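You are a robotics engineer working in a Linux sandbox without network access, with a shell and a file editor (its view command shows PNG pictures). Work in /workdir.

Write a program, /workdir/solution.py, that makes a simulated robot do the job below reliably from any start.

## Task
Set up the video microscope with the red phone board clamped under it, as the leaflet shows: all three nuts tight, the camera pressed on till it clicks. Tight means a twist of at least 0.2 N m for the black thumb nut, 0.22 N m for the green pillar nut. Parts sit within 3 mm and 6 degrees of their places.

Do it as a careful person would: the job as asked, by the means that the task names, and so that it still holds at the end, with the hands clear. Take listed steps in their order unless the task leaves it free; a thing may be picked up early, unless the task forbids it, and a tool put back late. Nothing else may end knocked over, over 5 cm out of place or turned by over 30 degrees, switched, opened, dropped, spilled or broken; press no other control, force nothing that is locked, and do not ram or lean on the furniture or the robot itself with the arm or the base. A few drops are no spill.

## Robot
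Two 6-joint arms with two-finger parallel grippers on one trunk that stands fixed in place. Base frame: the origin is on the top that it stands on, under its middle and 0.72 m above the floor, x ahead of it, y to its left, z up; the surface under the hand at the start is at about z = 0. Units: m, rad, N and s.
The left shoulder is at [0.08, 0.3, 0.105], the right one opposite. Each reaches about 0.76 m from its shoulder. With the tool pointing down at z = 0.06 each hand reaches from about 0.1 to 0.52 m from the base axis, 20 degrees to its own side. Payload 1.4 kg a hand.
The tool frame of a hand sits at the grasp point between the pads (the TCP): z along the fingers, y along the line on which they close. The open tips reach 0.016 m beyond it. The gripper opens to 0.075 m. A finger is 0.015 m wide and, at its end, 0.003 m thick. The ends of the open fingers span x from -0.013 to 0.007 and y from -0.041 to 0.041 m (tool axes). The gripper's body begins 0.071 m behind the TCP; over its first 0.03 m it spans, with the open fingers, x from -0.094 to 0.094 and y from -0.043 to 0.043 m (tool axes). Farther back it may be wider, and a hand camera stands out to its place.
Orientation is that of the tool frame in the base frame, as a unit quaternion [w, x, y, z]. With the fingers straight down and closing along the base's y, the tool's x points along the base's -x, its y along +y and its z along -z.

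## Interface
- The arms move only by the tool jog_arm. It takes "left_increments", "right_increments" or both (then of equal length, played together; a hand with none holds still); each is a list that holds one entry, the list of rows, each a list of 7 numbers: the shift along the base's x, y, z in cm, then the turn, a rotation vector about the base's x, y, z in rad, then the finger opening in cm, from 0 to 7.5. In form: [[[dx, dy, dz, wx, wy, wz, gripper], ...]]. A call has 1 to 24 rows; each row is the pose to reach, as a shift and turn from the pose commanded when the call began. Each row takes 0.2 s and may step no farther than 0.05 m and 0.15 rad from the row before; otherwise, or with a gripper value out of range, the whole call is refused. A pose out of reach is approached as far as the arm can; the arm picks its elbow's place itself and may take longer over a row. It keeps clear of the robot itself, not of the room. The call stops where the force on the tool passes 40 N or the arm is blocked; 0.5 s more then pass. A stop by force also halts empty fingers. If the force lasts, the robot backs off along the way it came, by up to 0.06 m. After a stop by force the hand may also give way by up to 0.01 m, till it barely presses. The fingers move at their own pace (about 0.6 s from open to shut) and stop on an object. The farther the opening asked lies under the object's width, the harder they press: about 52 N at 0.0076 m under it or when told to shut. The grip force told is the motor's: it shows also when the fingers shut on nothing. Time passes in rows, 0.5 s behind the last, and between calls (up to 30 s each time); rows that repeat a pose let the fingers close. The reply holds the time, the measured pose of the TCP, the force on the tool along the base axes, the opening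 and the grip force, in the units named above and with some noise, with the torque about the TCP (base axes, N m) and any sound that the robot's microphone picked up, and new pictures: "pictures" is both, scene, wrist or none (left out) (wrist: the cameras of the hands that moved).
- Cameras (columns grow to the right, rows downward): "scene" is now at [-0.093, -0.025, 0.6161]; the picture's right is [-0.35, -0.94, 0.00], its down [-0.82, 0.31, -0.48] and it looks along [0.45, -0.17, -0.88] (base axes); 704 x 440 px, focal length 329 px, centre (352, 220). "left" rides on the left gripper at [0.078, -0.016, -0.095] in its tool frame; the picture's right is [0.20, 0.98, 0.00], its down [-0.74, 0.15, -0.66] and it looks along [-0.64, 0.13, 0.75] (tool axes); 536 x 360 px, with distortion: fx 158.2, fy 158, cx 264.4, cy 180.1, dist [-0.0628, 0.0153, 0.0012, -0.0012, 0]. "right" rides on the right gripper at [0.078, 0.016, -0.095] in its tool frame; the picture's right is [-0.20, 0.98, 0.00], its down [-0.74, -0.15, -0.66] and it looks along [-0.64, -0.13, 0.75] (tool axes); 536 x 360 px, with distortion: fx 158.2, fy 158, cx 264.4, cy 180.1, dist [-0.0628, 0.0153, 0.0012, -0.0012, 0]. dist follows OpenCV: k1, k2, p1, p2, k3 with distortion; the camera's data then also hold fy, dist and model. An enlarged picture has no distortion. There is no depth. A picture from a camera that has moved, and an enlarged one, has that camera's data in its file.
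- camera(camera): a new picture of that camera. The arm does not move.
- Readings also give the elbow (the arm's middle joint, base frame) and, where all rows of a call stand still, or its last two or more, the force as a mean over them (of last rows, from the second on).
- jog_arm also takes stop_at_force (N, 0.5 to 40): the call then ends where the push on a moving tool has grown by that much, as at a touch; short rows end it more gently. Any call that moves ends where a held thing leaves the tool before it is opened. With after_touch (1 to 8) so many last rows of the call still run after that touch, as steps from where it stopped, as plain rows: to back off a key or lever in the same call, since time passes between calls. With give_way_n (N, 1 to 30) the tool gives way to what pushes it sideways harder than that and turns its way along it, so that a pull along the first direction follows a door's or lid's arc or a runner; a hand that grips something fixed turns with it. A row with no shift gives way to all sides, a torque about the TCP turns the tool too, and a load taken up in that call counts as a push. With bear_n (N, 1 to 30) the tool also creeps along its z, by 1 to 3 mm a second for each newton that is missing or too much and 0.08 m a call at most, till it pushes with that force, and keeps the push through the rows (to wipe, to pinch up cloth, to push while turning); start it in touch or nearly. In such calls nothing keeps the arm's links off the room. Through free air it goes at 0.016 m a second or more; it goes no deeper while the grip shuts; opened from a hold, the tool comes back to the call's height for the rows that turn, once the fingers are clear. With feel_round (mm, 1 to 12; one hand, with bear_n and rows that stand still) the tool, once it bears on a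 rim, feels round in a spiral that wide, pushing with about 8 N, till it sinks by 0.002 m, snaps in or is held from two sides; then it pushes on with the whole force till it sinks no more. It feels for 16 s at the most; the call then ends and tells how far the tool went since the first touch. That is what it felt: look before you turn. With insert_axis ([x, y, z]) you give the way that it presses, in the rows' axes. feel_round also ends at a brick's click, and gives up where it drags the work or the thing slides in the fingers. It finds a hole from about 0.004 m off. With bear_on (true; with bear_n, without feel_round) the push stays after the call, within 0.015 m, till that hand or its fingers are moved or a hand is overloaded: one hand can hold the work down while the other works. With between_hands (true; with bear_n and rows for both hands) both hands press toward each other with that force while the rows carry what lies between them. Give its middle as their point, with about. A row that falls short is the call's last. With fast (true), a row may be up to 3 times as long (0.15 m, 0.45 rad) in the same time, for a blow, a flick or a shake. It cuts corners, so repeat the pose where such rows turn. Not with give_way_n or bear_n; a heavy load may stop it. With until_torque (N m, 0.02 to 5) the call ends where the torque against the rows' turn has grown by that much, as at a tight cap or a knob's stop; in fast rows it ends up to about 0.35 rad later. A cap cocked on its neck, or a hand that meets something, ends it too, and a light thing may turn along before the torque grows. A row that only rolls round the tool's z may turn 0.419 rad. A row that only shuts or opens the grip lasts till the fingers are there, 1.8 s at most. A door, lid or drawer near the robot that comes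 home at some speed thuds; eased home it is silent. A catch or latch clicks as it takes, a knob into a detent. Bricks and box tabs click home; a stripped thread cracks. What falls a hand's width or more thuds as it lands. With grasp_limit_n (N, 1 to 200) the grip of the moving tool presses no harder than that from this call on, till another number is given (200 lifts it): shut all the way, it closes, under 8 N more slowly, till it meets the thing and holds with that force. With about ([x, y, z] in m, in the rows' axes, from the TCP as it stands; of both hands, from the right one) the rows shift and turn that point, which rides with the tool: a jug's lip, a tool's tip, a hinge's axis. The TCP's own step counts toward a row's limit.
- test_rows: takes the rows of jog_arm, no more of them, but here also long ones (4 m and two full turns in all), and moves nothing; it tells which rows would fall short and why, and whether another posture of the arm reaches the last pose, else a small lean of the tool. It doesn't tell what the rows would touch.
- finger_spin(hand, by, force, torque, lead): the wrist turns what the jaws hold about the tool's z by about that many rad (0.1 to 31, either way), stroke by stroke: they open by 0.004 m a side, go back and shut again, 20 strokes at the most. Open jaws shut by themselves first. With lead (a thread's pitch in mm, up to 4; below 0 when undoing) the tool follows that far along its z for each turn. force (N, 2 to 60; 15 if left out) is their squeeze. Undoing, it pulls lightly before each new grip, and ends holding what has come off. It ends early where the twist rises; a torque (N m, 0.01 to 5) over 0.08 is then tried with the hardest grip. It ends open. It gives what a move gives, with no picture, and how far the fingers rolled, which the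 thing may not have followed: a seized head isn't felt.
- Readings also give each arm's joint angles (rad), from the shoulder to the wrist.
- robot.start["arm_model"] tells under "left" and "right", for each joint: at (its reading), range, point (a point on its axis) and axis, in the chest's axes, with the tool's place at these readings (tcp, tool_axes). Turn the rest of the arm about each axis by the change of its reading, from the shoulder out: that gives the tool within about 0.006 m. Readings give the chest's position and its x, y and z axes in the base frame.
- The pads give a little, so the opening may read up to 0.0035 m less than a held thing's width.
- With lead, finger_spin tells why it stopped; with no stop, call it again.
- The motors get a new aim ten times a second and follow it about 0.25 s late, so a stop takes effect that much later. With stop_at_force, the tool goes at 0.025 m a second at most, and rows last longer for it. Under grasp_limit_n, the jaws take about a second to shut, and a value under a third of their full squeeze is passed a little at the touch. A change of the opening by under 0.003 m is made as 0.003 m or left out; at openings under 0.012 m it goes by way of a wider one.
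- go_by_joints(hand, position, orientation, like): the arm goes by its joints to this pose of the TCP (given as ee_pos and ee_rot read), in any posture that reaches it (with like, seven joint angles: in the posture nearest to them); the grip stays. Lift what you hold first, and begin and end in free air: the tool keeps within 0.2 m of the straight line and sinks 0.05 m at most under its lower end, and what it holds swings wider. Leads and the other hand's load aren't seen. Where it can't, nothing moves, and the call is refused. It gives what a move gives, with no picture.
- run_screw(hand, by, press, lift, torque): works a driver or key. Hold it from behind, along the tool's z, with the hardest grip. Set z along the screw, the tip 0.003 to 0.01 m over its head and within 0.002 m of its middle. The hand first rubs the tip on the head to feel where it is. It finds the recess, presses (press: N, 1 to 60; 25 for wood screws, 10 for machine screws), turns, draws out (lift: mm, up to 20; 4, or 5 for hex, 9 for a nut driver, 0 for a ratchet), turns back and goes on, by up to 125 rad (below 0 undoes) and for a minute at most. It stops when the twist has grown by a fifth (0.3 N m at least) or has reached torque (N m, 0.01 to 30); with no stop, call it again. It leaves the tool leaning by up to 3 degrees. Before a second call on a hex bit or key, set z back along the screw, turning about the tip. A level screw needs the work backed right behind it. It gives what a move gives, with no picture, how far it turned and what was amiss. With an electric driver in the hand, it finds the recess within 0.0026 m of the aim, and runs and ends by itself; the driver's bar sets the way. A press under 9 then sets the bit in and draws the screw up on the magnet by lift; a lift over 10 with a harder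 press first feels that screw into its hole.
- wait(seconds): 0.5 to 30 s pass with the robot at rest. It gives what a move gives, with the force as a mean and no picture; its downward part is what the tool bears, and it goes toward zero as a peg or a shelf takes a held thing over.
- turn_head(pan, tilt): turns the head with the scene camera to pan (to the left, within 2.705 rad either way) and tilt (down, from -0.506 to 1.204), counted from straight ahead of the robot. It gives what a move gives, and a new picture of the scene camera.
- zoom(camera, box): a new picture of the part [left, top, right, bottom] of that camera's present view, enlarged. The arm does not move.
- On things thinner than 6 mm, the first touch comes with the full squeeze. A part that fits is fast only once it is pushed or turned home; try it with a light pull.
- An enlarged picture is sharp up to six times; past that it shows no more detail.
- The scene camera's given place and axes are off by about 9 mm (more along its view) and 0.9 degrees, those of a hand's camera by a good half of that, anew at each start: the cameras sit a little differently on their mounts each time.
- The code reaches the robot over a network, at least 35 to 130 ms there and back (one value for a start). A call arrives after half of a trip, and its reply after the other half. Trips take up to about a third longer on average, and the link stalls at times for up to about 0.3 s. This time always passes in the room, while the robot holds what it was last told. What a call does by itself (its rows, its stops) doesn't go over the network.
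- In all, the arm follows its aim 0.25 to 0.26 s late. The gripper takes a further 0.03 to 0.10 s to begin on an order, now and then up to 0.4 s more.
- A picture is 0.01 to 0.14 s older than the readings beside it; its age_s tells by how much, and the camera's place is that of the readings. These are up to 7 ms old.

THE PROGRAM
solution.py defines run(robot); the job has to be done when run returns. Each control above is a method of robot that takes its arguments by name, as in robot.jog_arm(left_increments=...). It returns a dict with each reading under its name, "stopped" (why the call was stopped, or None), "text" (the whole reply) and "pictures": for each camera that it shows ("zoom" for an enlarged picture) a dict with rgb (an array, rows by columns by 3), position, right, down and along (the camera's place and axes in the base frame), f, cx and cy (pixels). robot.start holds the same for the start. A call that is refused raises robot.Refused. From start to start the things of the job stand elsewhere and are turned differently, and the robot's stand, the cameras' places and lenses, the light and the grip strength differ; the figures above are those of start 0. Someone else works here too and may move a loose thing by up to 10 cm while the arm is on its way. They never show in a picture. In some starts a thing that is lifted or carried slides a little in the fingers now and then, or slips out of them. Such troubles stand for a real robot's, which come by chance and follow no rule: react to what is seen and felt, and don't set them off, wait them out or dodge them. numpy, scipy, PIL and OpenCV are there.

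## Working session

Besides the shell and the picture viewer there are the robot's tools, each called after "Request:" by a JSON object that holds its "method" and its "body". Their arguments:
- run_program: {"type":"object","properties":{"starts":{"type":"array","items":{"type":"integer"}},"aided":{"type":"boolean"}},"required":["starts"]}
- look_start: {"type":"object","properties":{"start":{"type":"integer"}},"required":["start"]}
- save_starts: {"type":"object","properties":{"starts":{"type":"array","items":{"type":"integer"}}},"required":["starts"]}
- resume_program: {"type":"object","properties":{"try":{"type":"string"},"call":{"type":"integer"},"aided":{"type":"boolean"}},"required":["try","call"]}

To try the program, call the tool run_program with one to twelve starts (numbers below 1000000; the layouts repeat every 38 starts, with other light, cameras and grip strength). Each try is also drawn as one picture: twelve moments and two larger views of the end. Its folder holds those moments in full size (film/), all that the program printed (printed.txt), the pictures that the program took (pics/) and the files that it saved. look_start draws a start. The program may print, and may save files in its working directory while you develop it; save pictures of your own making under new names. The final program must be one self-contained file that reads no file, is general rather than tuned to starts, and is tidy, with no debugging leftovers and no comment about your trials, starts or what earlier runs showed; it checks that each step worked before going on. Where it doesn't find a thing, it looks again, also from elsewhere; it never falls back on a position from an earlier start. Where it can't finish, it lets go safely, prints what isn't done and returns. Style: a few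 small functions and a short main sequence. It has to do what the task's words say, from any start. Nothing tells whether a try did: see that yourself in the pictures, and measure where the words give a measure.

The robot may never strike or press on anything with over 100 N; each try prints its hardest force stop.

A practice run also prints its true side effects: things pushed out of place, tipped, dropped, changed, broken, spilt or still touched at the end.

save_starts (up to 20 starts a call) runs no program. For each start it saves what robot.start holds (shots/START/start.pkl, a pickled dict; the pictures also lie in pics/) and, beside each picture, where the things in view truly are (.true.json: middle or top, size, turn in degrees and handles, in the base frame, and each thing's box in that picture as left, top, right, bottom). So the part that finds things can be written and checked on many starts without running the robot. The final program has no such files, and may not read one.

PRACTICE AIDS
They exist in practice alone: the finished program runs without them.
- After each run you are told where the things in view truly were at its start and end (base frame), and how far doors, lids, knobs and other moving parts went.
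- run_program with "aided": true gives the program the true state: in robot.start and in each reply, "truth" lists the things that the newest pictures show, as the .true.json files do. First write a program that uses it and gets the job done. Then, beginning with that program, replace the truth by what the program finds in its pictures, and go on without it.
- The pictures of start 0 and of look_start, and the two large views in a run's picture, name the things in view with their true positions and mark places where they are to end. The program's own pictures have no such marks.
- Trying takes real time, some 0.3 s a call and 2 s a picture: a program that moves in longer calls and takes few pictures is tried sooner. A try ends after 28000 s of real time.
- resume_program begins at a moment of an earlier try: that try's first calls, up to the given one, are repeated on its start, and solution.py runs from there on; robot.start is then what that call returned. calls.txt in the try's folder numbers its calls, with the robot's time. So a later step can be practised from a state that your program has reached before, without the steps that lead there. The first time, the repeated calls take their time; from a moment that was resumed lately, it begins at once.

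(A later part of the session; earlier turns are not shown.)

```bash
cd /workdir; grep -h PROBE runs/059_start85/dbg.txt | cut -c1-420 | head -50; for s in 81 85; do echo == $s; grep -v "see#\|PROBE\|merit\|TEXT test" runs/059_start$s/dbg.txt | cut -c1-230 | tail -62; done
```

```text
[5 10s] PROBE left pinch 0 tilt 0 drop 0 sweep 0 cost 0.0 [-1.29 -0.41  2.43  1.11  0.05 -0.78] 23 left hand would fall short: row 16, 17, 18, 19, 20, 21, 22, 23 (row 16: the arm would meet the robot's body; short by 0.004 m and 0.0 rad; no clear posture reaches the last pose from here)
[6 10s] PROBE left pinch 0 tilt 10 drop 0 sweep 0 cost 0.1 [-1.44 -0.55  2.48  1.09 -0.09 -0.92] 23 left hand would fall short: row 16, 17, 18, 19, 20, 21, 22, 23 (row 16: the arm would meet the robot's body; short by 0.004 m and 0.0 rad; no clear posture reaches the last pose from here)
[7 10s] PROBE left pinch 0 tilt -10 drop 0 sweep 0 cost 0.3 [-1.73 -0.19  2.32  1.16 -0.02  0.35] 23 left hand would fall short: row 23 (row 23: the arm would meet the robot's body; short by 0.005 m and 0.0 rad; no clear posture reaches the last pose from here; it does with the tool turned by [0.122, 0.227, 0.035] rad about the base axes)
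[8 10s] PROBE left pinch 0 tilt 20 drop 0 sweep 0 cost 0.2 [-1.64 -0.66  2.53  1.1  -0.26 -1.1 ] 23 left hand would fall short: row 16, 17, 18, 19, 20, 21, 22, 23 (row 16: the arm would meet the robot's body; short by 0.007 m and 0.0 rad; no clear posture reaches the last pose from here)
[9 10s] PROBE left pinch 0 tilt -10 drop 0 sweep 0 cost 0.3 [-1.18 -0.25  2.37  1.16  0.15 -0.66] 23 left hand would fall short: row 16, 17, 18, 19, 20, 21, 22, 23 (row 16: the arm would meet the robot's body; short by 0.004 m and 0.0 rad; no clear posture reaches the last pose from here)
[10 10s] PROBE left pinch 1 tilt -10 drop 0 sweep 0 cost 0.3 [-1.19 -0.21  2.46  1.03  0.15 -0.66] 23 left hand would fall short: row 10, 11, 12, 13, 14, 15, 16, 17, 18, 19, 20, 21, 22, 23 (row 10: the arm would meet the robot's body; short by 0.006 m and 0.0 rad; no clear posture reaches the last pose from here)
[11 10s] PROBE left pinch 1 tilt 0 drop 0 sweep 0 cost 0.0 [-1.29 -0.38  2.52  0.99  0.05 -0.78] 23 left hand would fall short: row 9, 10, 11, 12, 13, 14, 15, 16, 17, 18, 19, 20, 21, 22, 23 (row 9: the arm would meet the robot's body; short by 0.004 m and 0.017 rad; no clear posture reaches the last pose from here)
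[12 10s] PROBE left pinch 0 tilt -20 drop 0 sweep 0 cost 0.7 [-1.1  -0.09  2.31  1.21  0.23 -0.56] 23 left hand would fall short: row 17, 18, 19, 20, 21, 22, 23 (row 17: the arm would meet the robot's body; short by 0.006 m and 0.0 rad; no clear posture reaches the last pose from here)
[13 10s] PROBE left pinch 1 tilt -20 drop 0 sweep 0 cost 0.7 [-1.11 -0.04  2.38  1.09  0.23 -0.56] 23 left hand would fall short: row 10, 11, 12, 13, 14, 15, 16, 17, 18, 19, 20, 21, 22, 23 (row 10: the arm would meet the robot's body; short by 0.004 m and 0.0 rad; no clear posture reaches the last pose from here)
[14 10s] PROBE left pinch 0 tilt 0s-14 drop 0 sweep 0 cost 0.0 [-1.34 -0.38  2.42  1.1   0.05 -0.58] 23 left hand would fall short: row 16, 17, 18, 19, 20, 21, 22, 23 (row 16: the arm would meet the robot's body; short by 0.005 m and 0.0 rad; no clear posture reaches the last pose from here)
[15 10s] PROBE left pinch 0 tilt 10s-14 drop 0 sweep 0 cost 0.1 [-1.46 -0.55  2.48  1.06 -0.06 -0.69] 23 left hand would fall short: row 16, 17, 18, 19, 20, 21, 22, 23 (row 16: the arm would meet the robot's body; short by 0.005 m and 0.0 rad; no clear posture reaches the last pose from here)
[16 10s] PROBE left pinch 1 tilt 0s-14 drop 0 sweep 0 cost 0.0 [-1.35 -0.35  2.51  0.97  0.05 -0.58] 23 left hand would fall short: row 9, 10, 11, 12, 13, 14, 15, 16, 17, 18, 19, 20, 21, 22, 23 (row 9: the arm would meet the robot's body; short by 0.004 m and 0.017 rad; no clear posture reaches the last pose from here; it does with the tool turned by [-0.017, 0.524, -0.017] rad about the base axes)
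[17 10s] PROBE left pinch 1 tilt -30 drop 0 sweep 0 cost 1.0 [-1.05  0.14  2.31  1.15  0.29 -0.48] 23 left hand would fall short: row 12, 13, 14, 15, 16, 17, 18, 19, 20, 21, 22, 23 (row 12: the arm would meet the robot's body; short by 0.004 m and 0.0 rad; no clear posture reaches the last pose from here)
[18 10s] PROBE left pinch 0 tilt -10s-14 drop 0 sweep 0 cost 0.3 [-1.27 -0.21  2.34  1.16  0.13 -0.49] 23 left hand would fall short: row 17, 18, 19, 20, 21, 22, 23 (row 17: the arm would meet the robot's body; short by 0.006 m and 0.0 rad; no clear posture reaches the last pose from here)
[19 10s] PROBE left pinch 1 tilt -10s-14 drop 0 sweep 0 cost 0.3 [-1.27 -0.16  2.42  1.04  0.13 -0.5 ] 23 left hand would fall short: row 12, 13, 14, 15, 16, 17, 18, 19, 20, 21, 22, 23 (row 12: the arm would meet the robot's body; short by 0.008 m and 0.0 rad; no clear posture reaches the last pose from here; it does with the tool turned by [0.175, 0.192, -0.017] rad about the base axes)
[20 10s] PROBE left pinch 0 tilt -30 drop 0 sweep 0 cost 1.0 [-1.05  0.08  2.25  1.28  0.29 -0.47] 23 left hand would fall short: row 17, 18, 19, 20, 21, 22, 23 (row 17: the arm would meet the robot's body; short by 0.006 m and 0.0 rad; no clear posture reaches the last pose from here)
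[21 10s] PROBE left pinch 0 tilt -20s14 drop 0 sweep 0 cost 0.7 [-1.67  0.01  2.21  1.25 -0.02  0.15] 23 left hand would fall short: row 7, 8, 9, 10, 11, 12, 13, 14, 15, 16, 17, 18, 19, 20, 21, 22, 23 (row 7: the arm would meet the robot's body; short by 0.022 m and 0.105 rad; another posture of the arm reaches the last pose)
[22 10s] PROBE left pinch 0 tilt 0s-26 drop 0 sweep 0 cost 0.0 [-1.39 -0.36  2.41  1.09  0.05 -0.43] 23 every row is in reach
[23 10s] PROBE left pinch 1 tilt 0s-26 drop 0 sweep 0 cost 0.0 [-1.39 -0.33  2.49  0.97  0.05 -0.43] 23 every row is in reach
[24 10s] PROBE left pinch 1 tilt -40 drop 0 sweep 0 cost 1.4 [-1.01  0.32  2.24  1.23  0.34 -0.4 ] 23 left hand would fall short: row 14, 15, 16, 17, 18, 19, 20, 21, 22, 23 (row 14: the arm would meet the robot's body; short by 0.003 m and 0.0 rad; no clear posture reaches the last pose from here; it does with the tool turned by [-0.07, 0.471, 0.227] rad about the base axes)
[25 10s] PROBE left pinch 0 tilt 10s-26 drop 0 sweep 0 cost 0.1 [-1.47 -0.55  2.48  1.05 -0.03 -0.5 ] 23 left hand would fall short: row 16, 17, 18, 19, 20, 21, 22, 23 (row 16: the arm would meet the robot's body; short by 0.003 m and 0.0 rad; no clear posture reaches the last pose from here; it does with the tool turned by [-0.14, 0.209, -0.035] rad about the base axes)
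[26 10s] PROBE left pinch 0 tilt 20s-14 drop 0 sweep 0 cost 0.2 [-1.62 -0.7   2.55  1.05 -0.21 -0.83] 23 left hand would fall short: row 16, 17, 18, 19, 20, 21, 22, 23 (row 16: the arm would meet the robot's body; short by 0.007 m and 0.0 rad; no clear posture reaches the last pose from here)
[27 10s] PROBE left pinch 0 tilt -20s-14 drop 0 sweep 0 cost 0.7 [-1.21 -0.04  2.26  1.23  0.19 -0.42] 23 left hand would fall short: row 17, 18, 19, 20, 21, 22, 23 (row 17: the arm would meet the robot's body; short by 0.003 m and 0.0 rad; no clear posture reaches the last pose from here)
[28 10s] PROBE left pinch 1 tilt 10s-14 drop 0 sweep 0 cost 0.1 [-1.46 -0.53  2.58  0.94 -0.06 -0.69] 23 left hand would fall short: row 9, 10, 11, 12, 13, 14, 15, 16, 17, 18, 19, 20, 21, 22, 23 (row 9: the arm would meet the robot's body; short by 0.006 m and 0.017 rad; no clear posture reaches the last pose from here; it does with the tool turned by [0.0, 0.524, -0.07] rad about the base axes)
[29 10s] PROBE left pinch 0 tilt -10s-26 drop 0 sweep 0 cost 0.3 [-1.33 -0.18  2.32  1.16  0.1  -0.36] 23 left hand would fall short: row 22, 23 (row 22: the arm would meet the robot's body; short by 0.006 m and 0.0 rad; no clear posture reaches the last pose from here; it does with the tool turned by [0.14, -0.209, -0.052] rad about the base axes)
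[30 10s] PROBE left pinch 1 tilt -20s-14 drop 0 sweep 0 cost 0.7 [-1.21  0.02  2.33  1.11  0.19 -0.42] 23 left hand would fall short: row 15, 16, 17, 18, 19, 20, 21, 22, 23 (row 15: the arm would meet the robot's body; short by 0.004 m and 0.0 rad; no clear posture reaches the last pose from here; it does with the tool turned by [0.0, 0.262, 0.052] rad about the base axes)
[31 10s] PROBE left pinch 1 tilt 10s-26 drop 0 sweep 0 cost 0.1 [-1.47 -0.52  2.58  0.92 -0.03 -0.5 ] 23 left hand would fall short: row 9, 10, 11, 12, 13, 14, 15, 16, 17, 18, 19, 20, 21, 22, 23 (row 9: the arm would meet the robot's body; short by 0.005 m and 0.017 rad; no clear posture reaches the last pose from here; it does with the tool turned by [0.052, 0.262, -0.035] rad about the base axes)
[32 10s] PROBE left pinch 1 tilt -10s-26 drop 0 sweep 0 cost 0.3 [-1.34 -0.14  2.4   1.04  0.1  -0.37] 23 every row is in reach
[33 10s] PROBE left pinch 0 tilt 20s-26 drop 0 sweep 0 cost 0.2 [-1.6  -0.73  2.56  1.02 -0.15 -0.61] 23 left hand would fall short: row 16, 17, 18, 19, 20, 21, 22, 23 (row 16: the arm would meet the robot's body; short by 0.007 m and 0.0 rad; no clear posture reaches the last pose from here; it does with the tool turned by [0.052, 0.244, -0.07] rad about the base axes)
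[34 10s] PROBE left pinch 0 tilt -40 drop 0 sweep 0 cost 1.4 [-1.01  0.25  2.19  1.34  0.34 -0.39] 23 left hand would fall short: row 17, 18, 19, 20, 21, 22, 23 (row 17: the arm would meet the robot's body; short by 0.005 m and 0.0 rad; no clear posture reaches the last pose from here)
[35 10s] PROBE left pinch 0 tilt -20s-26 drop 0 sweep 0 cost 0.7 [-1.29 -0.    2.23  1.24  0.15 -0.31] 23 left hand would fall short: row 21, 22, 23 (row 21: the arm would meet the robot's body; short by 0.004 m and 0.0 rad; no clear posture reaches the last pose from here; it does with the tool turned by [-0.052, -0.244, -0.052] rad about the base axes)
[36 10s] PROBE left pinch 0 tilt -20s26 drop 0 sweep 0 cost 0.7 [-1.58  0.03  2.2   1.25  0.02  0.05] 23 every row is in reach
[37 10s] PROBE left pinch 1 tilt -30s-14 drop 0 sweep 0 cost 1.0 [-1.17  0.19  2.25  1.19  0.23 -0.36] 23 left hand would fall short: row 17, 18, 19, 20, 21, 22, 23 (row 17: the arm would meet the robot's body; short by 0.006 m and 0.0 rad; no clear posture reaches the last pose from here; it does with the tool turned by [0.017, 0.244, 0.087] rad about the base axes)
[38 10s] PROBE left pinch 1 tilt -20s-26 drop 0 sweep 0 cost 0.7 [-1.3   0.05  2.3   1.12  0.15 -0.31] 23 every row is in reach
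[39 10s] PROBE left pinch 0 tilt -30s-14 drop 0 sweep 0 cost 1.0 [-1.17  0.14  2.19  1.3   0.23 -0.35] 23 left hand would fall short: row 18, 19, 20, 21, 22, 23 (row 18: the arm would meet the robot's body; short by 0.006 m and 0.0 rad; no clear posture reaches the last pose from here)
[40 10s] PROBE left pinch 1 tilt -30s-26 drop 0 sweep 0 cost 1.0 [-1.27  0.22  2.21  1.21  0.18 -0.27] 23 every row is in reach
[41 10s] PROBE left pinch 1 tilt -40s-14 drop 0 sweep 0 cost 1.4 [-1.15  0.37  2.17  1.27  0.27 -0.3 ] 23 every row is in reach
[42 10s] PROBE left pinch 0 tilt -30s-26 drop 0 sweep 0 cost 1.0 [-1.27  0.17  2.15  1.32  0.18 -0.26] 23 left hand would fall short: row 20, 21, 22, 23 (row 20: the arm would meet the robot's body; short by 0.003 m and 0.0 rad; no clear posture reaches the last pose from here; it does with the tool turned by [0.262, -0.367, -0.262] rad about the base axes)
[43 10s] PROBE left pinch 0 tilt -40s-14 drop 0 sweep 0 cost 1.4 [-1.14  0.3   2.12  1.38  0.27 -0.3 ] 23 left hand would fall short: row 9, 18, 19, 20, 21, 22, 23 (row 9: joint 4 at its end (1 is at the shoulder); short by 0.007 m and 0.07 rad; no clear posture reaches the last pose from here)
[44 10s] PROBE left pinch 1 tilt -40s-26 drop 0 sweep 0 cost 1.4 [-1.25  0.4   2.12  1.3   0.21 -0.22] 23 every row is in reach
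== 81
[94 87s]   option left pinch 1 tilt 62 drop 0 sweep 0 cost 0.8
[94 87s]   option left pinch 1 tilt 70 drop 0 sweep 0 cost 0.8
[94 87s]   option left pinch 4 tilt 70 drop 0 sweep 0 cost 0.8
[94 87s] PLAN left pinch 4 tilt 56 drop 0 sweep 0 cost 0.9
[97 96s]   grip (27,) width 26.7 squeeze 0.1
[100 105s]   settle l 1 calls, miss (0.0 0.0 -0.5 | -0.1 0.2 -0.1) F [-0.2  0.6  0. ] sag 
[104 112s]   settle l 3 calls, miss (0.5 0.7 0.6 | -0.2 -0.1 -0.0) F [0.7 0.  0.6] sag [ 1. -2. -1.  0. -0.  1.]
[105 114s]   grip (0, 200) width 13.6 squeeze 59.3
[105 114s] LAG gripped 0.7 (0.1 -0.4 0.5 | 0.2 -0.1 0.1) joints [-4. -1. -2.  3. -7.  0.] q [-0.49 -0.08  2.51 -0.25  0.3   0.21] F [0.11 0.3  0.01]
[108 115s] in hand (1.0 -0.4 0.5 | 0.6 0.2 0.2)
[108 115s] LAG lifted 12.8 (5.1 -3.6 11.2 | -1.1 -2.1 0.2) joints [ -4.  -8. -10. -24.  -7.  -2.] q [-0.49 -0.15  2.44 -0.07  0.31  0.22] F [ 0.2 -0.2 -2.9]
[109 120s] LAG swung 10.1 (1.1 -2.4 9.8 | -1.5 -0.7 -0.1) joints [ -0.   2. -22.  -7.  -1.   4.] q [-1.18  0.53  0.94  0.75  0.29  0.22] F [-0.8  0.3 -1.8]
[110 122s] LAG glide 14.6 (0.1 -1.7 14.5 | -2.3 -0.7 -0.3) joints [  1. -11. -10. -21.   6.   1.] q [-1.18  0.54  0.93  0.76  0.29  0.22] F [ 0.4  0.8 -0.8]
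[111 125s] TEXT jog_arm ['stopped in row 9 (left hand): the arm was blocked; the commanded pose is now the measured one']
[111 125s] STOPPED time: 124.9 | left_ee_pos: [0.2277, -0.2475, 0.2759] | left_ee_rot: [0.388, 0.614, 0.595, -0.344] | left_ft_force: [-0.7, 0.1, -1.4] | left_torque: [0.0, 0.01, 0.02] | left_width: 0.0136 | left_grasp_force: 59.6
[112 126s] LAG glide 0.2 (0.0 -0.0 -0.2 | 0.0 0.0 0.0) joints [-0.  0.  0.  0. -0. -0.] q [-1.18  0.53  0.94  0.75  0.3   0.22] F [ 0.14 -0.06 -0.77]
[112 126s] TROUBLE stopped in row 9 (left hand): the arm was blocked; the commanded pose is now the measured one
[112 126s] LAG after stop 0.2 (0.0 -0.0 -0.2 | 0.0 0.0 0.0) joints [-0.  0.  0.  0. -0. -0.] q [-1.18  0.53  0.94  0.75  0.3   0.22] F [ 0.14 -0.06 -0.77]
[113 129s] TEXT jog_arm ['stopped in row 9 (left hand): the arm was blocked; the commanded pose is now the measured one']
[113 129s] STOPPED time: 129.3 | left_ee_pos: [0.2303, -0.2508, 0.2615] | left_ee_rot: [0.397, 0.613, 0.588, -0.347] | left_ft_force: [0.1, 0.1, -0.7] | left_torque: [0.03, 0.0, -0.04] | left_width: 0.0136 | left_grasp_force: 59.7
[114 131s] LAG glide 0.2 (0.0 -0.0 -0.2 | 0.0 -0.0 0.1) joints [-0.  0.  0.  0. -2. -0.] q [-1.18  0.5   1.05  0.64  0.3   0.23] F [-0.12 -0.05 -1.27]
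[114 131s] TROUBLE stopped in row 9 (left hand): the arm was blocked; the commanded pose is now the measured one
[114 131s] LAG after stop 0.2 (0.0 -0.0 -0.2 | 0.0 -0.0 0.1) joints [-0.  0.  0.  0. -2. -0.] q [-1.18  0.5   1.05  0.64  0.3   0.23] F [-0.12 -0.05 -1.27]
[115 134s] TEXT jog_arm ['stopped in row 10 (left hand): the arm was blocked; the commanded pose is now the measured one']
[115 134s] STOPPED time: 133.9 | left_ee_pos: [0.2298, -0.2508, 0.2593] | left_ee_rot: [0.397, 0.612, 0.589, -0.348] | left_ft_force: [0.0, 1.3, -1.0] | left_torque: [-0.01, 0.03, -0.01] | left_width: 0.0136 | left_grasp_force: 60
[116 136s] LAG glide 0.2 (-0.0 0.1 -0.2 | 0.0 0.0 0.0) joints [-0.  0. -0.  1. -0.  0.] q [-1.18  0.5   1.07  0.63  0.3   0.23] F [-0.01  0.16 -1.09]
[116 136s] TROUBLE stopped in row 10 (left hand): the arm was blocked; the commanded pose is now the measured one
[116 136s] LAG after stop 0.2 (-0.0 0.1 -0.2 | 0.0 0.0 0.0) joints [-0.  0. -0.  1. -0.  0.] q [-1.18  0.5   1.07  0.63  0.3   0.23] F [-0.01  0.16 -1.09]
[117 138s] TEXT jog_arm ['stopped in row 9 (left hand): the arm was blocked; the commanded pose is now the measured one']
[117 138s] STOPPED time: 138.3 | left_ee_pos: [0.2304, -0.2509, 0.2476] | left_ee_rot: [0.398, 0.612, 0.589, -0.347] | left_ft_force: [0.3, -0.5, -0.6] | left_torque: [0.04, 0.03, 0.02] | left_width: 0.0136 | left_grasp_force: 59.
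[118 140s] LAG glide 0.2 (0.0 -0.0 -0.2 | 0.0 0.0 0.0) joints [-0.  0.  0.  0. -0. -0.] q [-1.18  0.48  1.14  0.57  0.3   0.23] F [-0.16  0.22 -0.66]
[118 140s] TROUBLE stopped in row 9 (left hand): the arm was blocked; the commanded pose is now the measured one
[118 140s] LAG after stop 0.2 (0.0 -0.0 -0.2 | 0.0 0.0 0.0) joints [-0.  0.  0.  0. -0. -0.] q [-1.18  0.48  1.14  0.57  0.3   0.23] F [-0.16  0.22 -0.66]
[119 143s] TEXT jog_arm ['stopped in row 9 (left hand): the arm was blocked; the commanded pose is now the measured one']
[119 143s] STOPPED time: 142.7 | left_ee_pos: [0.2298, -0.2515, 0.2385] | left_ee_rot: [0.396, 0.613, 0.589, -0.348] | left_ft_force: [-0.6, 0.4, -1.2] | left_torque: [0.05, -0.02, 0.0] | left_width: 0.0136 | left_grasp_force: 59.
[120 144s] LAG glide 0.2 (0.1 0.0 -0.2 | 0.0 -0.0 -0.0) joints [ 0.  0.  0.  0. -0.  1.] q [-1.18  0.48  1.18  0.54  0.3   0.23] F [ 0.03  0.12 -0.96]
[120 144s] TROUBLE stopped in row 9 (left hand): the arm was blocked; the commanded pose is now the measured one
[120 144s] LAG after stop 0.2 (0.1 0.0 -0.2 | 0.0 -0.0 -0.0) joints [ 0.  0.  0.  0. -0.  1.] q [-1.18  0.48  1.18  0.54  0.3   0.23] F [ 0.03  0.12 -0.96]
[121 145s] LAG up 2.6 (-0.8 0.0 2.4 | -0.1 0.2 -0.0) joints [ -1.   3. -14.  10.   2.  -3.] q [-1.18  0.52  0.92  0.71  0.3   0.23] F [-0.6  2.7 -3.8]
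[122 151s] LAG over spot 7.3 (4.6 2.2 5.3 | -1.2 -0.4 0.5) joints [ 14.  -2.  -6.  -8.  11. -11.] q [-0.53  0.13  2.19 -0.15 -0.02  0.01] F [ 1.3 -0.3 -0.3]
[123 153s] LAG glide 4.3 (2.9 -0.2 3.3 | -0.9 -0.2 -0.1) joints [ 8.  1. -7. -4. 14. -6.] q [-0.53  0.18  2.24 -0.26 -0.02  0.01] F [ 0.2 -0.3 -0.8]
[125 156s] LAG press 0 3.3 (3.2 -0.3 -0.8 | -0.9 -0.1 -0.1) joints [  9.  11.  -1. -20.  14.  -6.] q [-0.53  0.18  2.25 -0.27 -0.02  0.01] F [ 0.13 -0.21 -0.89]
[127 159s] LAG press 3 3.5 (3.3 -0.1 -1.0 | -0.8 -0.1 -0.1) joints [  9.  12.  -2. -19.  15.  -6.] q [-0.53  0.19  2.25 -0.29 -0.02  0.01] F [-0.2  -0.07 -0.62]
[129 161s] LAG press 6 3.5 (3.0 -0.1 -1.7 | -0.8 0.0 -0.1) joints [  9.  13.  -1. -18.  14.  -6.] q [-0.53  0.2   2.26 -0.3  -0.02  0.01] F [-0.09 -0.01 -0.75]
[131 164s] LAG press 9 5.4 (2.2 1.1 -4.8 | -0.4 0.6 -0.1) joints [11. 16. -1. -9. 16. -6.] q [-0.53  0.2   2.26 -0.32 -0.02  0.01] F [-0.14  0.24  0.29]
[133 166s] LAG press 12 8.2 (1.2 1.5 -8.0 | -0.2 1.0 -0.1) joints [10. 20.  1. -8. 16. -6.] q [-0.53  0.21  2.26 -0.34 -0.02  0.01] F [-0.08  0.03  0.9 ]
[135 169s] LAG press 15 11.5 (-0.4 2.2 -11.3 | 0.2 1.6 -0.2) joints [10. 22.  3. -0. 17. -6.] q [-0.53  0.21  2.27 -0.36 -0.02  0.01] F [0.01 0.05 1.48]
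[137 171s] LAG press 18 14.9 (-1.3 3.0 -14.6 | 0.5 2.1 -0.1) joints [10. 26.  2.  8. 16. -6.] q [-0.53  0.22  2.27 -0.38 -0.02  0.01] F [0.21 0.09 2.2 ]
[139 174s] LAG press 21 18.0 (-2.0 3.3 -17.6 | 0.8 2.5 -0.1) joints [ 9. 31.  2. 12. 15. -6.] q [-0.53  0.22  2.28 -0.39 -0.02  0.01] F [-0.69  0.58  2.59]
[141 176s] LAG press 24 21.3 (-3.0 3.5 -20.8 | 1.1 3.1 -0.1) joints [ 9. 35.  2. 19. 15. -6.] q [-0.53  0.22  2.28 -0.41 -0.02  0.01] F [-0.52  0.27  3.03]
[143 179s] LAG press 27 24.9 (-4.3 5.0 -24.0 | 1.4 3.6 -0.1) joints [10. 37.  6. 23. 16. -6.] q [-0.53  0.23  2.28 -0.43 -0.02  0.01] F [-1.09  0.6   3.23]
[145 181s] LAG press 30 28.6 (-6.3 6.3 -27.2 | 1.9 4.2 -0.1) joints [10. 36.  9. 35. 15. -6.] q [-0.53  0.24  2.28 -0.46 -0.02  0.01] F [-0.79  0.56  3.13]
[147 184s] LAG press 33 31.9 (-7.8 6.6 -30.2 | 2.1 4.6 -0.1) joints [ 9. 38. 12. 38. 15. -6.] q [-0.53  0.25  2.28 -0.47 -0.02  0.01] F [-1.28  0.61  3.76]
[149 186s] LAG press 36 35.6 (-9.1 7.9 -33.6 | 2.4 5.1 -0.1) joints [10. 41. 15. 43. 15. -6.] q [-0.53  0.25  2.28 -0.49 -0.02  0.01] F [-0.72  0.3   4.17]
[151 189s] LAG press 39 38.6 (-9.7 8.2 -36.5 | 2.6 5.4 -0.1) joints [ 9. 46. 18. 40. 15. -6.] q [-0.53  0.26  2.28 -0.5  -0.02  0.01] F [-0.33  0.06  7.65]
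[153 191s] LAG press 42 40.8 (-9.6 7.9 -38.8 | 2.6 5.3 -0.2) joints [ 9. 54. 20. 29. 15. -6.] q [-0.53  0.26  2.29 -0.5  -0.02  0.01] F [-1.69  0.77  9.75]
[155 194s] LAG press 45 43.1 (-9.7 7.6 -41.3 | 2.6 5.3 -0.2) joints [ 8. 62. 23. 18. 15. -6.] q [-0.53  0.26  2.29 -0.5  -0.02  0.01] F [-3.46  1.98 12.28]
[157 196s] LAG press 48 45.5 (-9.7 7.9 -43.8 | 2.6 5.3 -0.2) joints [ 9. 69. 26.  7. 15. -6.] q [-0.53  0.26  2.29 -0.5  -0.02  0.01] F [-4.13  2.24 15.17]
[159 199s] LAG press 51 47.9 (-9.6 7.4 -46.3 | 2.5 5.3 -0.2) joints [ 8. 78. 28. -4. 15. -6.] q [-0.53  0.26  2.29 -0.51 -0.02  0.01] F [-7.04  3.69 16.42]
[161 201s] LAG press 54 50.5 (-9.6 7.3 -49.1 | 2.6 5.3 -0.1) joints [  7.  87.  30. -15.  13.  -6.] q [-0.53  0.27  2.29 -0.51 -0.02  0.01] F [-5.71  3.21 18.65]
[163 204s] LAG press 57 52.7 (-9.2 7.6 -51.3 | 2.6 5.2 -0.2) joints [  9.  96.  32. -26.  15.  -4.] q [-0.53  0.27  2.29 -0.51 -0.02  0.01] F [-6.5   3.84 22.49]
[163 204s] DONE
== 85
[1 2s] MOVED gold board clamp [210.  62.   4.] [0.0, 0.008]
[1 2s] MOVED black thumb nut [ 52. 103.   8.] [0.0, 0.015]
[66 18s] MISSING []
[97 99s]   option left pinch 0 tilt 62 drop 0 sweep 0 cost 0.7
[97 99s]   option left pinch 4 tilt 53 drop 0 sweep 0 cost 0.8
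[97 99s]   option left pinch 4 tilt 56 drop 0 sweep 0 cost 0.8
[97 99s]   option left pinch 4 tilt 50 drop 0 sweep 0 cost 0.8
[97 99s]   option left pinch 4 tilt 58 drop 0 sweep 0 cost 0.8
[97 99s]   option left pinch 1 tilt 58 drop 0 sweep 0 cost 0.8
[97 99s]   option left pinch 0 tilt 70 drop 0 sweep 0 cost 0.8
[97 99s]   option left pinch 0 tilt 58 drop 0 sweep 0 cost 0.8
[97 99s]   option right pinch 4 tilt 45 drop 0 sweep 0 cost 1.4
[97 99s]   option right pinch 4 tilt 40 drop 0 sweep 0 cost 1.6
[97 99s]   option right pinch 4 tilt 30 drop 0 sweep 0 cost 1.9
[97 99s]   option right pinch 1 tilt 58 drop 0 sweep 0 cost 2.0
[97 99s] PLAN left pinch 0 tilt 62 drop 0 sweep 0 cost 0.9
[101 111s]   grip (27,) width 27.1 squeeze 0.2
[104 120s]   settle l 1 calls, miss (0.0 -0.5 -0.5 | -0.0 0.1 -0.0) F [ 1.  -0.3  0.3] sag 
[108 127s]   settle l 3 calls, miss (-0.5 -0.3 -0.2 | 0.2 -0.1 -0.1) F [-1.1 -0.5  0.4] sag [-1. -1.  1. -2. -2.  3.]
[109 129s]   grip (0, 200) width 13.4 squeeze 58.6
[109 129s] LAG gripped 0.5 (0.4 0.1 -0.1 | -0.1 -0.2 0.0) joints [ 1.  1.  2. -6.  1. -1.] q [-0.14  0.42  1.84  0.02  0.77  0.54] F [-1.01 -0.36  0.13]
[112 130s] in hand (0.5 -0.4 0.0 | 0.1 -0.2 -0.3)
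[112 130s] LAG lifted 12.0 (3.5 0.3 11.5 | -0.5 -1.9 0.0) joints [  3. -16.  -5. -15.   5.  -2.] q [-0.14  0.39  1.78  0.15  0.76  0.54] F [ 0.2 -0.3 -2.3]
[113 135s] LAG swung 7.7 (1.6 -0.6 7.5 | -1.0 -0.5 -0.2) joints [  4.   4. -24.   1.   9.  -1.] q [-0.84  0.56  0.85  0.8   0.62  0.4 ] F [ 1.1  0.5 -0.3]
[114 137s] LAG glide 9.0 (0.3 -1.0 8.9 | -1.5 -1.0 -0.2) joints [  1. -14.   6. -24.   6.  -2.] q [-0.83  0.57  0.82  0.83  0.62  0.4 ] F [-0.9  0.3 -1.4]
[115 140s] LAG glide 11.4 (-0.4 -1.4 11.3 | -1.6 -1.2 -0.3) joints [ -1.  -9. -10. -15.   5.   0.] q [-0.83  0.56  0.83  0.81  0.63  0.4 ] F [ 0.3 -0.5 -0.5]
[116 142s] LAG glide 9.1 (0.2 -0.9 9.0 | -1.4 -1.1 -0.2) joints [  1. -10.  -1. -19.   6.   0.] q [-0.83  0.56  0.82  0.81  0.63  0.4 ] F [ 0.1 -0.3 -1.2]
[116 142s]   settle l 3 calls, miss (-0.7 -0.4 1.7 | -0.1 -0.1 -0.0) F [ 0.1 -0.3 -1.2] sag [  0.  -9.  -5. -16.   6.   1.]
[117 145s] LAG glide 9.1 (0.5 -2.3 8.8 | -1.6 -1.2 -0.3) joints [ -0.  -8.  -1. -25.   6.   0.] q [-0.83  0.52  0.98  0.7   0.63  0.4 ] F [ 0.2 -0.3 -1.5]
[117 145s]   settle l 1 calls, miss (-0.1 1.1 0.6 | 0.2 0.1 0.1) F [ 0.2 -0.3 -1.5] sag [  0.  -9.  -5. -16.   6.   1.]
[118 147s] LAG glide 11.7 (0.7 -2.1 11.5 | -1.7 -1.4 -0.2) joints [ -1. -10.  -8. -20.   4.   1.] q [-0.83  0.51  1.    0.69  0.63  0.4 ] F [-1.4  0.5 -1.5]
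[119 150s] LAG glide 10.1 (0.8 -1.6 9.9 | -1.4 -1.1 -0.1) joints [ -0.  -7. -10. -14.   3.  -1.] q [-0.83  0.51  1.    0.68  0.63  0.4 ] F [-0.5  0.3 -2. ]
[119 150s]   settle l 2 calls, miss (-0.2 -0.3 1.3 | -0.2 -0.3 -0.1) F [-0.5  0.3 -2. ] sag [ -1. -10.  -7. -20.   4.   1.]
[120 152s] LAG glide 11.2 (0.7 -1.5 11.0 | -1.6 -1.2 -0.3) joints [  1.  -9.  -8. -17.   7.   2.] q [-0.83  0.5   1.07  0.62  0.62  0.4 ] F [-0.6  0.7 -1.3]
[120 152s]   settle l 1 calls, miss (0.1 -0.5 0.2 | -0.0 -0.1 0.1) F [-0.6  0.7 -1.3] sag [ -1. -10.  -7. -20.   4.   1.]
[121 154s] LAG glide 10.4 (0.2 -3.1 9.9 | -1.7 -1.1 -0.3) joints [ -2.  -9.  -3. -25.   5.  -4.] q [-0.83  0.48  1.12  0.58  0.63  0.4 ] F [-0.6  0.5 -1.6]
[122 157s] LAG glide 10.2 (0.7 -1.6 10.1 | -1.4 -1.1 -0.1) joints [  0.  -9.  -6. -17.   4.  -2.] q [-0.83  0.49  1.13  0.57  0.63  0.4 ] F [ 0.  -0.7 -1.1]
[122 157s]   settle l 2 calls, miss (-0.4 -1.3 0.1 | -0.2 -0.1 -0.2) F [ 0.  -0.7 -1.1] sag [ -2.  -8.  -5. -23.   5.  -2.]
[123 158s] LAG up 5.6 (1.4 -0.2 5.4 | -1.1 -0.7 0.0) joints [  3. -11.  11. -24.   4.  -2.] q [-0.84  0.56  0.81  0.81  0.63  0.4 ] F [-3.2  3.8 -4.7]
[124 164s] LAG over spot 12.1 (5.2 1.5 10.8 | -0.1 -2.3 0.5) joints [  2. -10.  -2. -28.  -4.  -5.] q [ 0.    0.06  2.25 -0.2   0.01  0.01] F [ 0.7 -1.  -1. ]
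[125 167s] LAG glide 4.9 (2.4 -0.6 4.3 | 0.2 -0.7 -0.0) joints [-3. -3. -6. -4. -4.  2.] q [ 0.01  0.11  2.31 -0.34  0.01  0.  ] F [-0.8 -0.2 -1. ]
[127 170s] LAG press 0 1.2 (0.3 -0.2 -1.1 | 0.2 -0.2 0.0) joints [ -2.   4.   4. -11.  -4.   2.] q [ 0.01  0.11  2.31 -0.36  0.01  0.  ] F [-0.39  0.12  0.46]
[129 173s] LAG press 3 3.9 (-1.0 0.2 -3.7 | 0.2 0.2 0.1) joints [-1.  6.  8. -9. -4.  2.] q [ 0.01  0.12  2.32 -0.37  0.01  0.  ] F [ 0.05 -0.11  1.47]
[131 176s] LAG press 6 7.3 (-2.3 -0.2 -6.9 | 0.2 0.7 0.0) joints [-2. 10. 11. -9. -4.  2.] q [ 0.01  0.12  2.32 -0.39  0.01  0.  ] F [-0.32 -0.03  2.09]
[133 178s] LAG press 9 11.3 (-4.6 0.1 -10.3 | 0.2 1.4 0.1) joints [-1. 11. 14.  0. -4.  2.] q [ 0.01  0.13  2.32 -0.41  0.01  0.  ] F [-0.38  0.02  2.84]
[135 181s] LAG press 12 14.8 (-5.6 0.1 -13.7 | 0.2 2.0 0.1) joints [-1. 17. 15.  3. -4.  2.] q [ 0.01  0.13  2.33 -0.43  0.01  0.  ] F [-0.6   0.09  3.44]
[137 184s] LAG press 15 18.4 (-7.0 -0.2 -17.0 | 0.1 2.7 0.1) joints [-2. 21. 15. 10. -4. -0.] q [ 0.01  0.14  2.33 -0.45  0.01  0.  ] F [-0.56  0.05  3.69]
[139 187s] LAG press 18 22.2 (-9.1 -0.4 -20.3 | 0.1 3.3 0.1) joints [-2. 23. 19. 16. -4. -0.] q [ 0.01  0.14  2.33 -0.47  0.01  0.  ] F [-0.66 -0.11  4.22]
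[141 189s] LAG press 21 25.8 (-10.0 -0.2 -23.8 | 0.1 3.9 0.1) joints [-2. 29. 18. 22. -4. -0.] q [ 0.01  0.15  2.34 -0.49  0.01  0.  ] F [-1.28 -0.04  4.98]
[143 192s] LAG press 24 28.8 (-11.2 0.0 -26.5 | 0.1 4.4 0.1) joints [-1. 32. 20. 26. -4. -0.] q [ 0.01  0.15  2.34 -0.5   0.01  0.  ] F [-1.   -0.09  5.81]
[145 195s] LAG press 27 31.7 (-13.0 -0.4 -28.9 | 0.1 4.9 0.1) joints [-2. 32. 23. 31. -4. -0.] q [ 0.01  0.16  2.34 -0.52  0.01  0.  ] F [-1.34 -0.02  6.11]
[147 198s] LAG press 30 34.3 (-14.3 -0.4 -31.2 | 0.1 5.4 0.1) joints [-2. 34. 24. 37. -4. -0.] q [ 0.01  0.17  2.35 -0.54  0.01  0.  ] F [-1.34 -0.08  5.96]
[149 200s] LAG press 33 36.4 (-15.3 -0.5 -33.0 | 0.1 5.7 0.1) joints [-2. 35. 26. 39. -4. -0.] q [ 0.01  0.17  2.35 -0.56  0.01  0.  ] F [-0.97  0.    6.28]
[151 203s] LAG press 36 38.5 (-16.6 -0.6 -34.8 | 0.1 6.2 0.1) joints [-3. 36. 26. 46. -5. -0.] q [ 0.01  0.18  2.35 -0.58  0.01  0.  ] F [-0.86 -0.24  6.13]
[153 206s] LAG press 39 41.3 (-17.6 -1.0 -37.3 | 0.1 6.7 0.0) joints [-4. 39. 25. 53. -4. -0.] q [ 0.01  0.19  2.36 -0.6   0.01  0.  ] F [-1.19 -0.13  6.4 ]
[155 209s] LAG press 42 44.2 (-19.1 -1.4 -39.9 | 0.0 7.2 -0.0) joints [-4. 41. 27. 58. -4. -0.] q [ 0.01  0.2   2.36 -0.62  0.01  0.  ] F [-1.31 -0.21  6.71]
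[157 212s] LAG press 45 47.4 (-20.1 -1.1 -42.9 | 0.1 7.9 0.0) joints [-4. 44. 26. 68. -4. -0.] q [ 0.01  0.2   2.36 -0.64  0.01  0.  ] F [-0.53 -0.09  7.17]
[159 214s] LAG press 48 50.5 (-21.8 -0.4 -45.5 | 0.0 8.5 0.1) joints [-2. 46. 28. 75. -4. -0.] q [ 0.01  0.21  2.37 -0.66  0.01  0.  ] F [-1.52  0.05  7.26]
[161 217s] LAG press 51 53.9 (-23.8 -0.2 -48.4 | 0.1 9.1 0.1) joints [-2. 46. 30. 84. -5. -0.] q [ 0.01  0.22  2.37 -0.69  0.01  0.  ] F [-1.68  0.27  7.68]
[163 220s] LAG press 54 57.3 (-25.5 -0.7 -51.4 | 0.0 9.8 0.1) joints [-3. 48. 32. 92. -4. -0.] q [ 0.01  0.23  2.37 -0.71  0.01  0.  ] F [-1.62  0.01  7.72]
[165 223s] LAG press 57 60.7 (-27.4 -0.6 -54.1 | 0.0 10.4 0.1) joints [-2. 48. 35. 99. -4. -0.] q [ 0.01  0.24  2.37 -0.73  0.01  0.  ] F [-1.69 -0.05  7.91]
[165 223s] DONE
```

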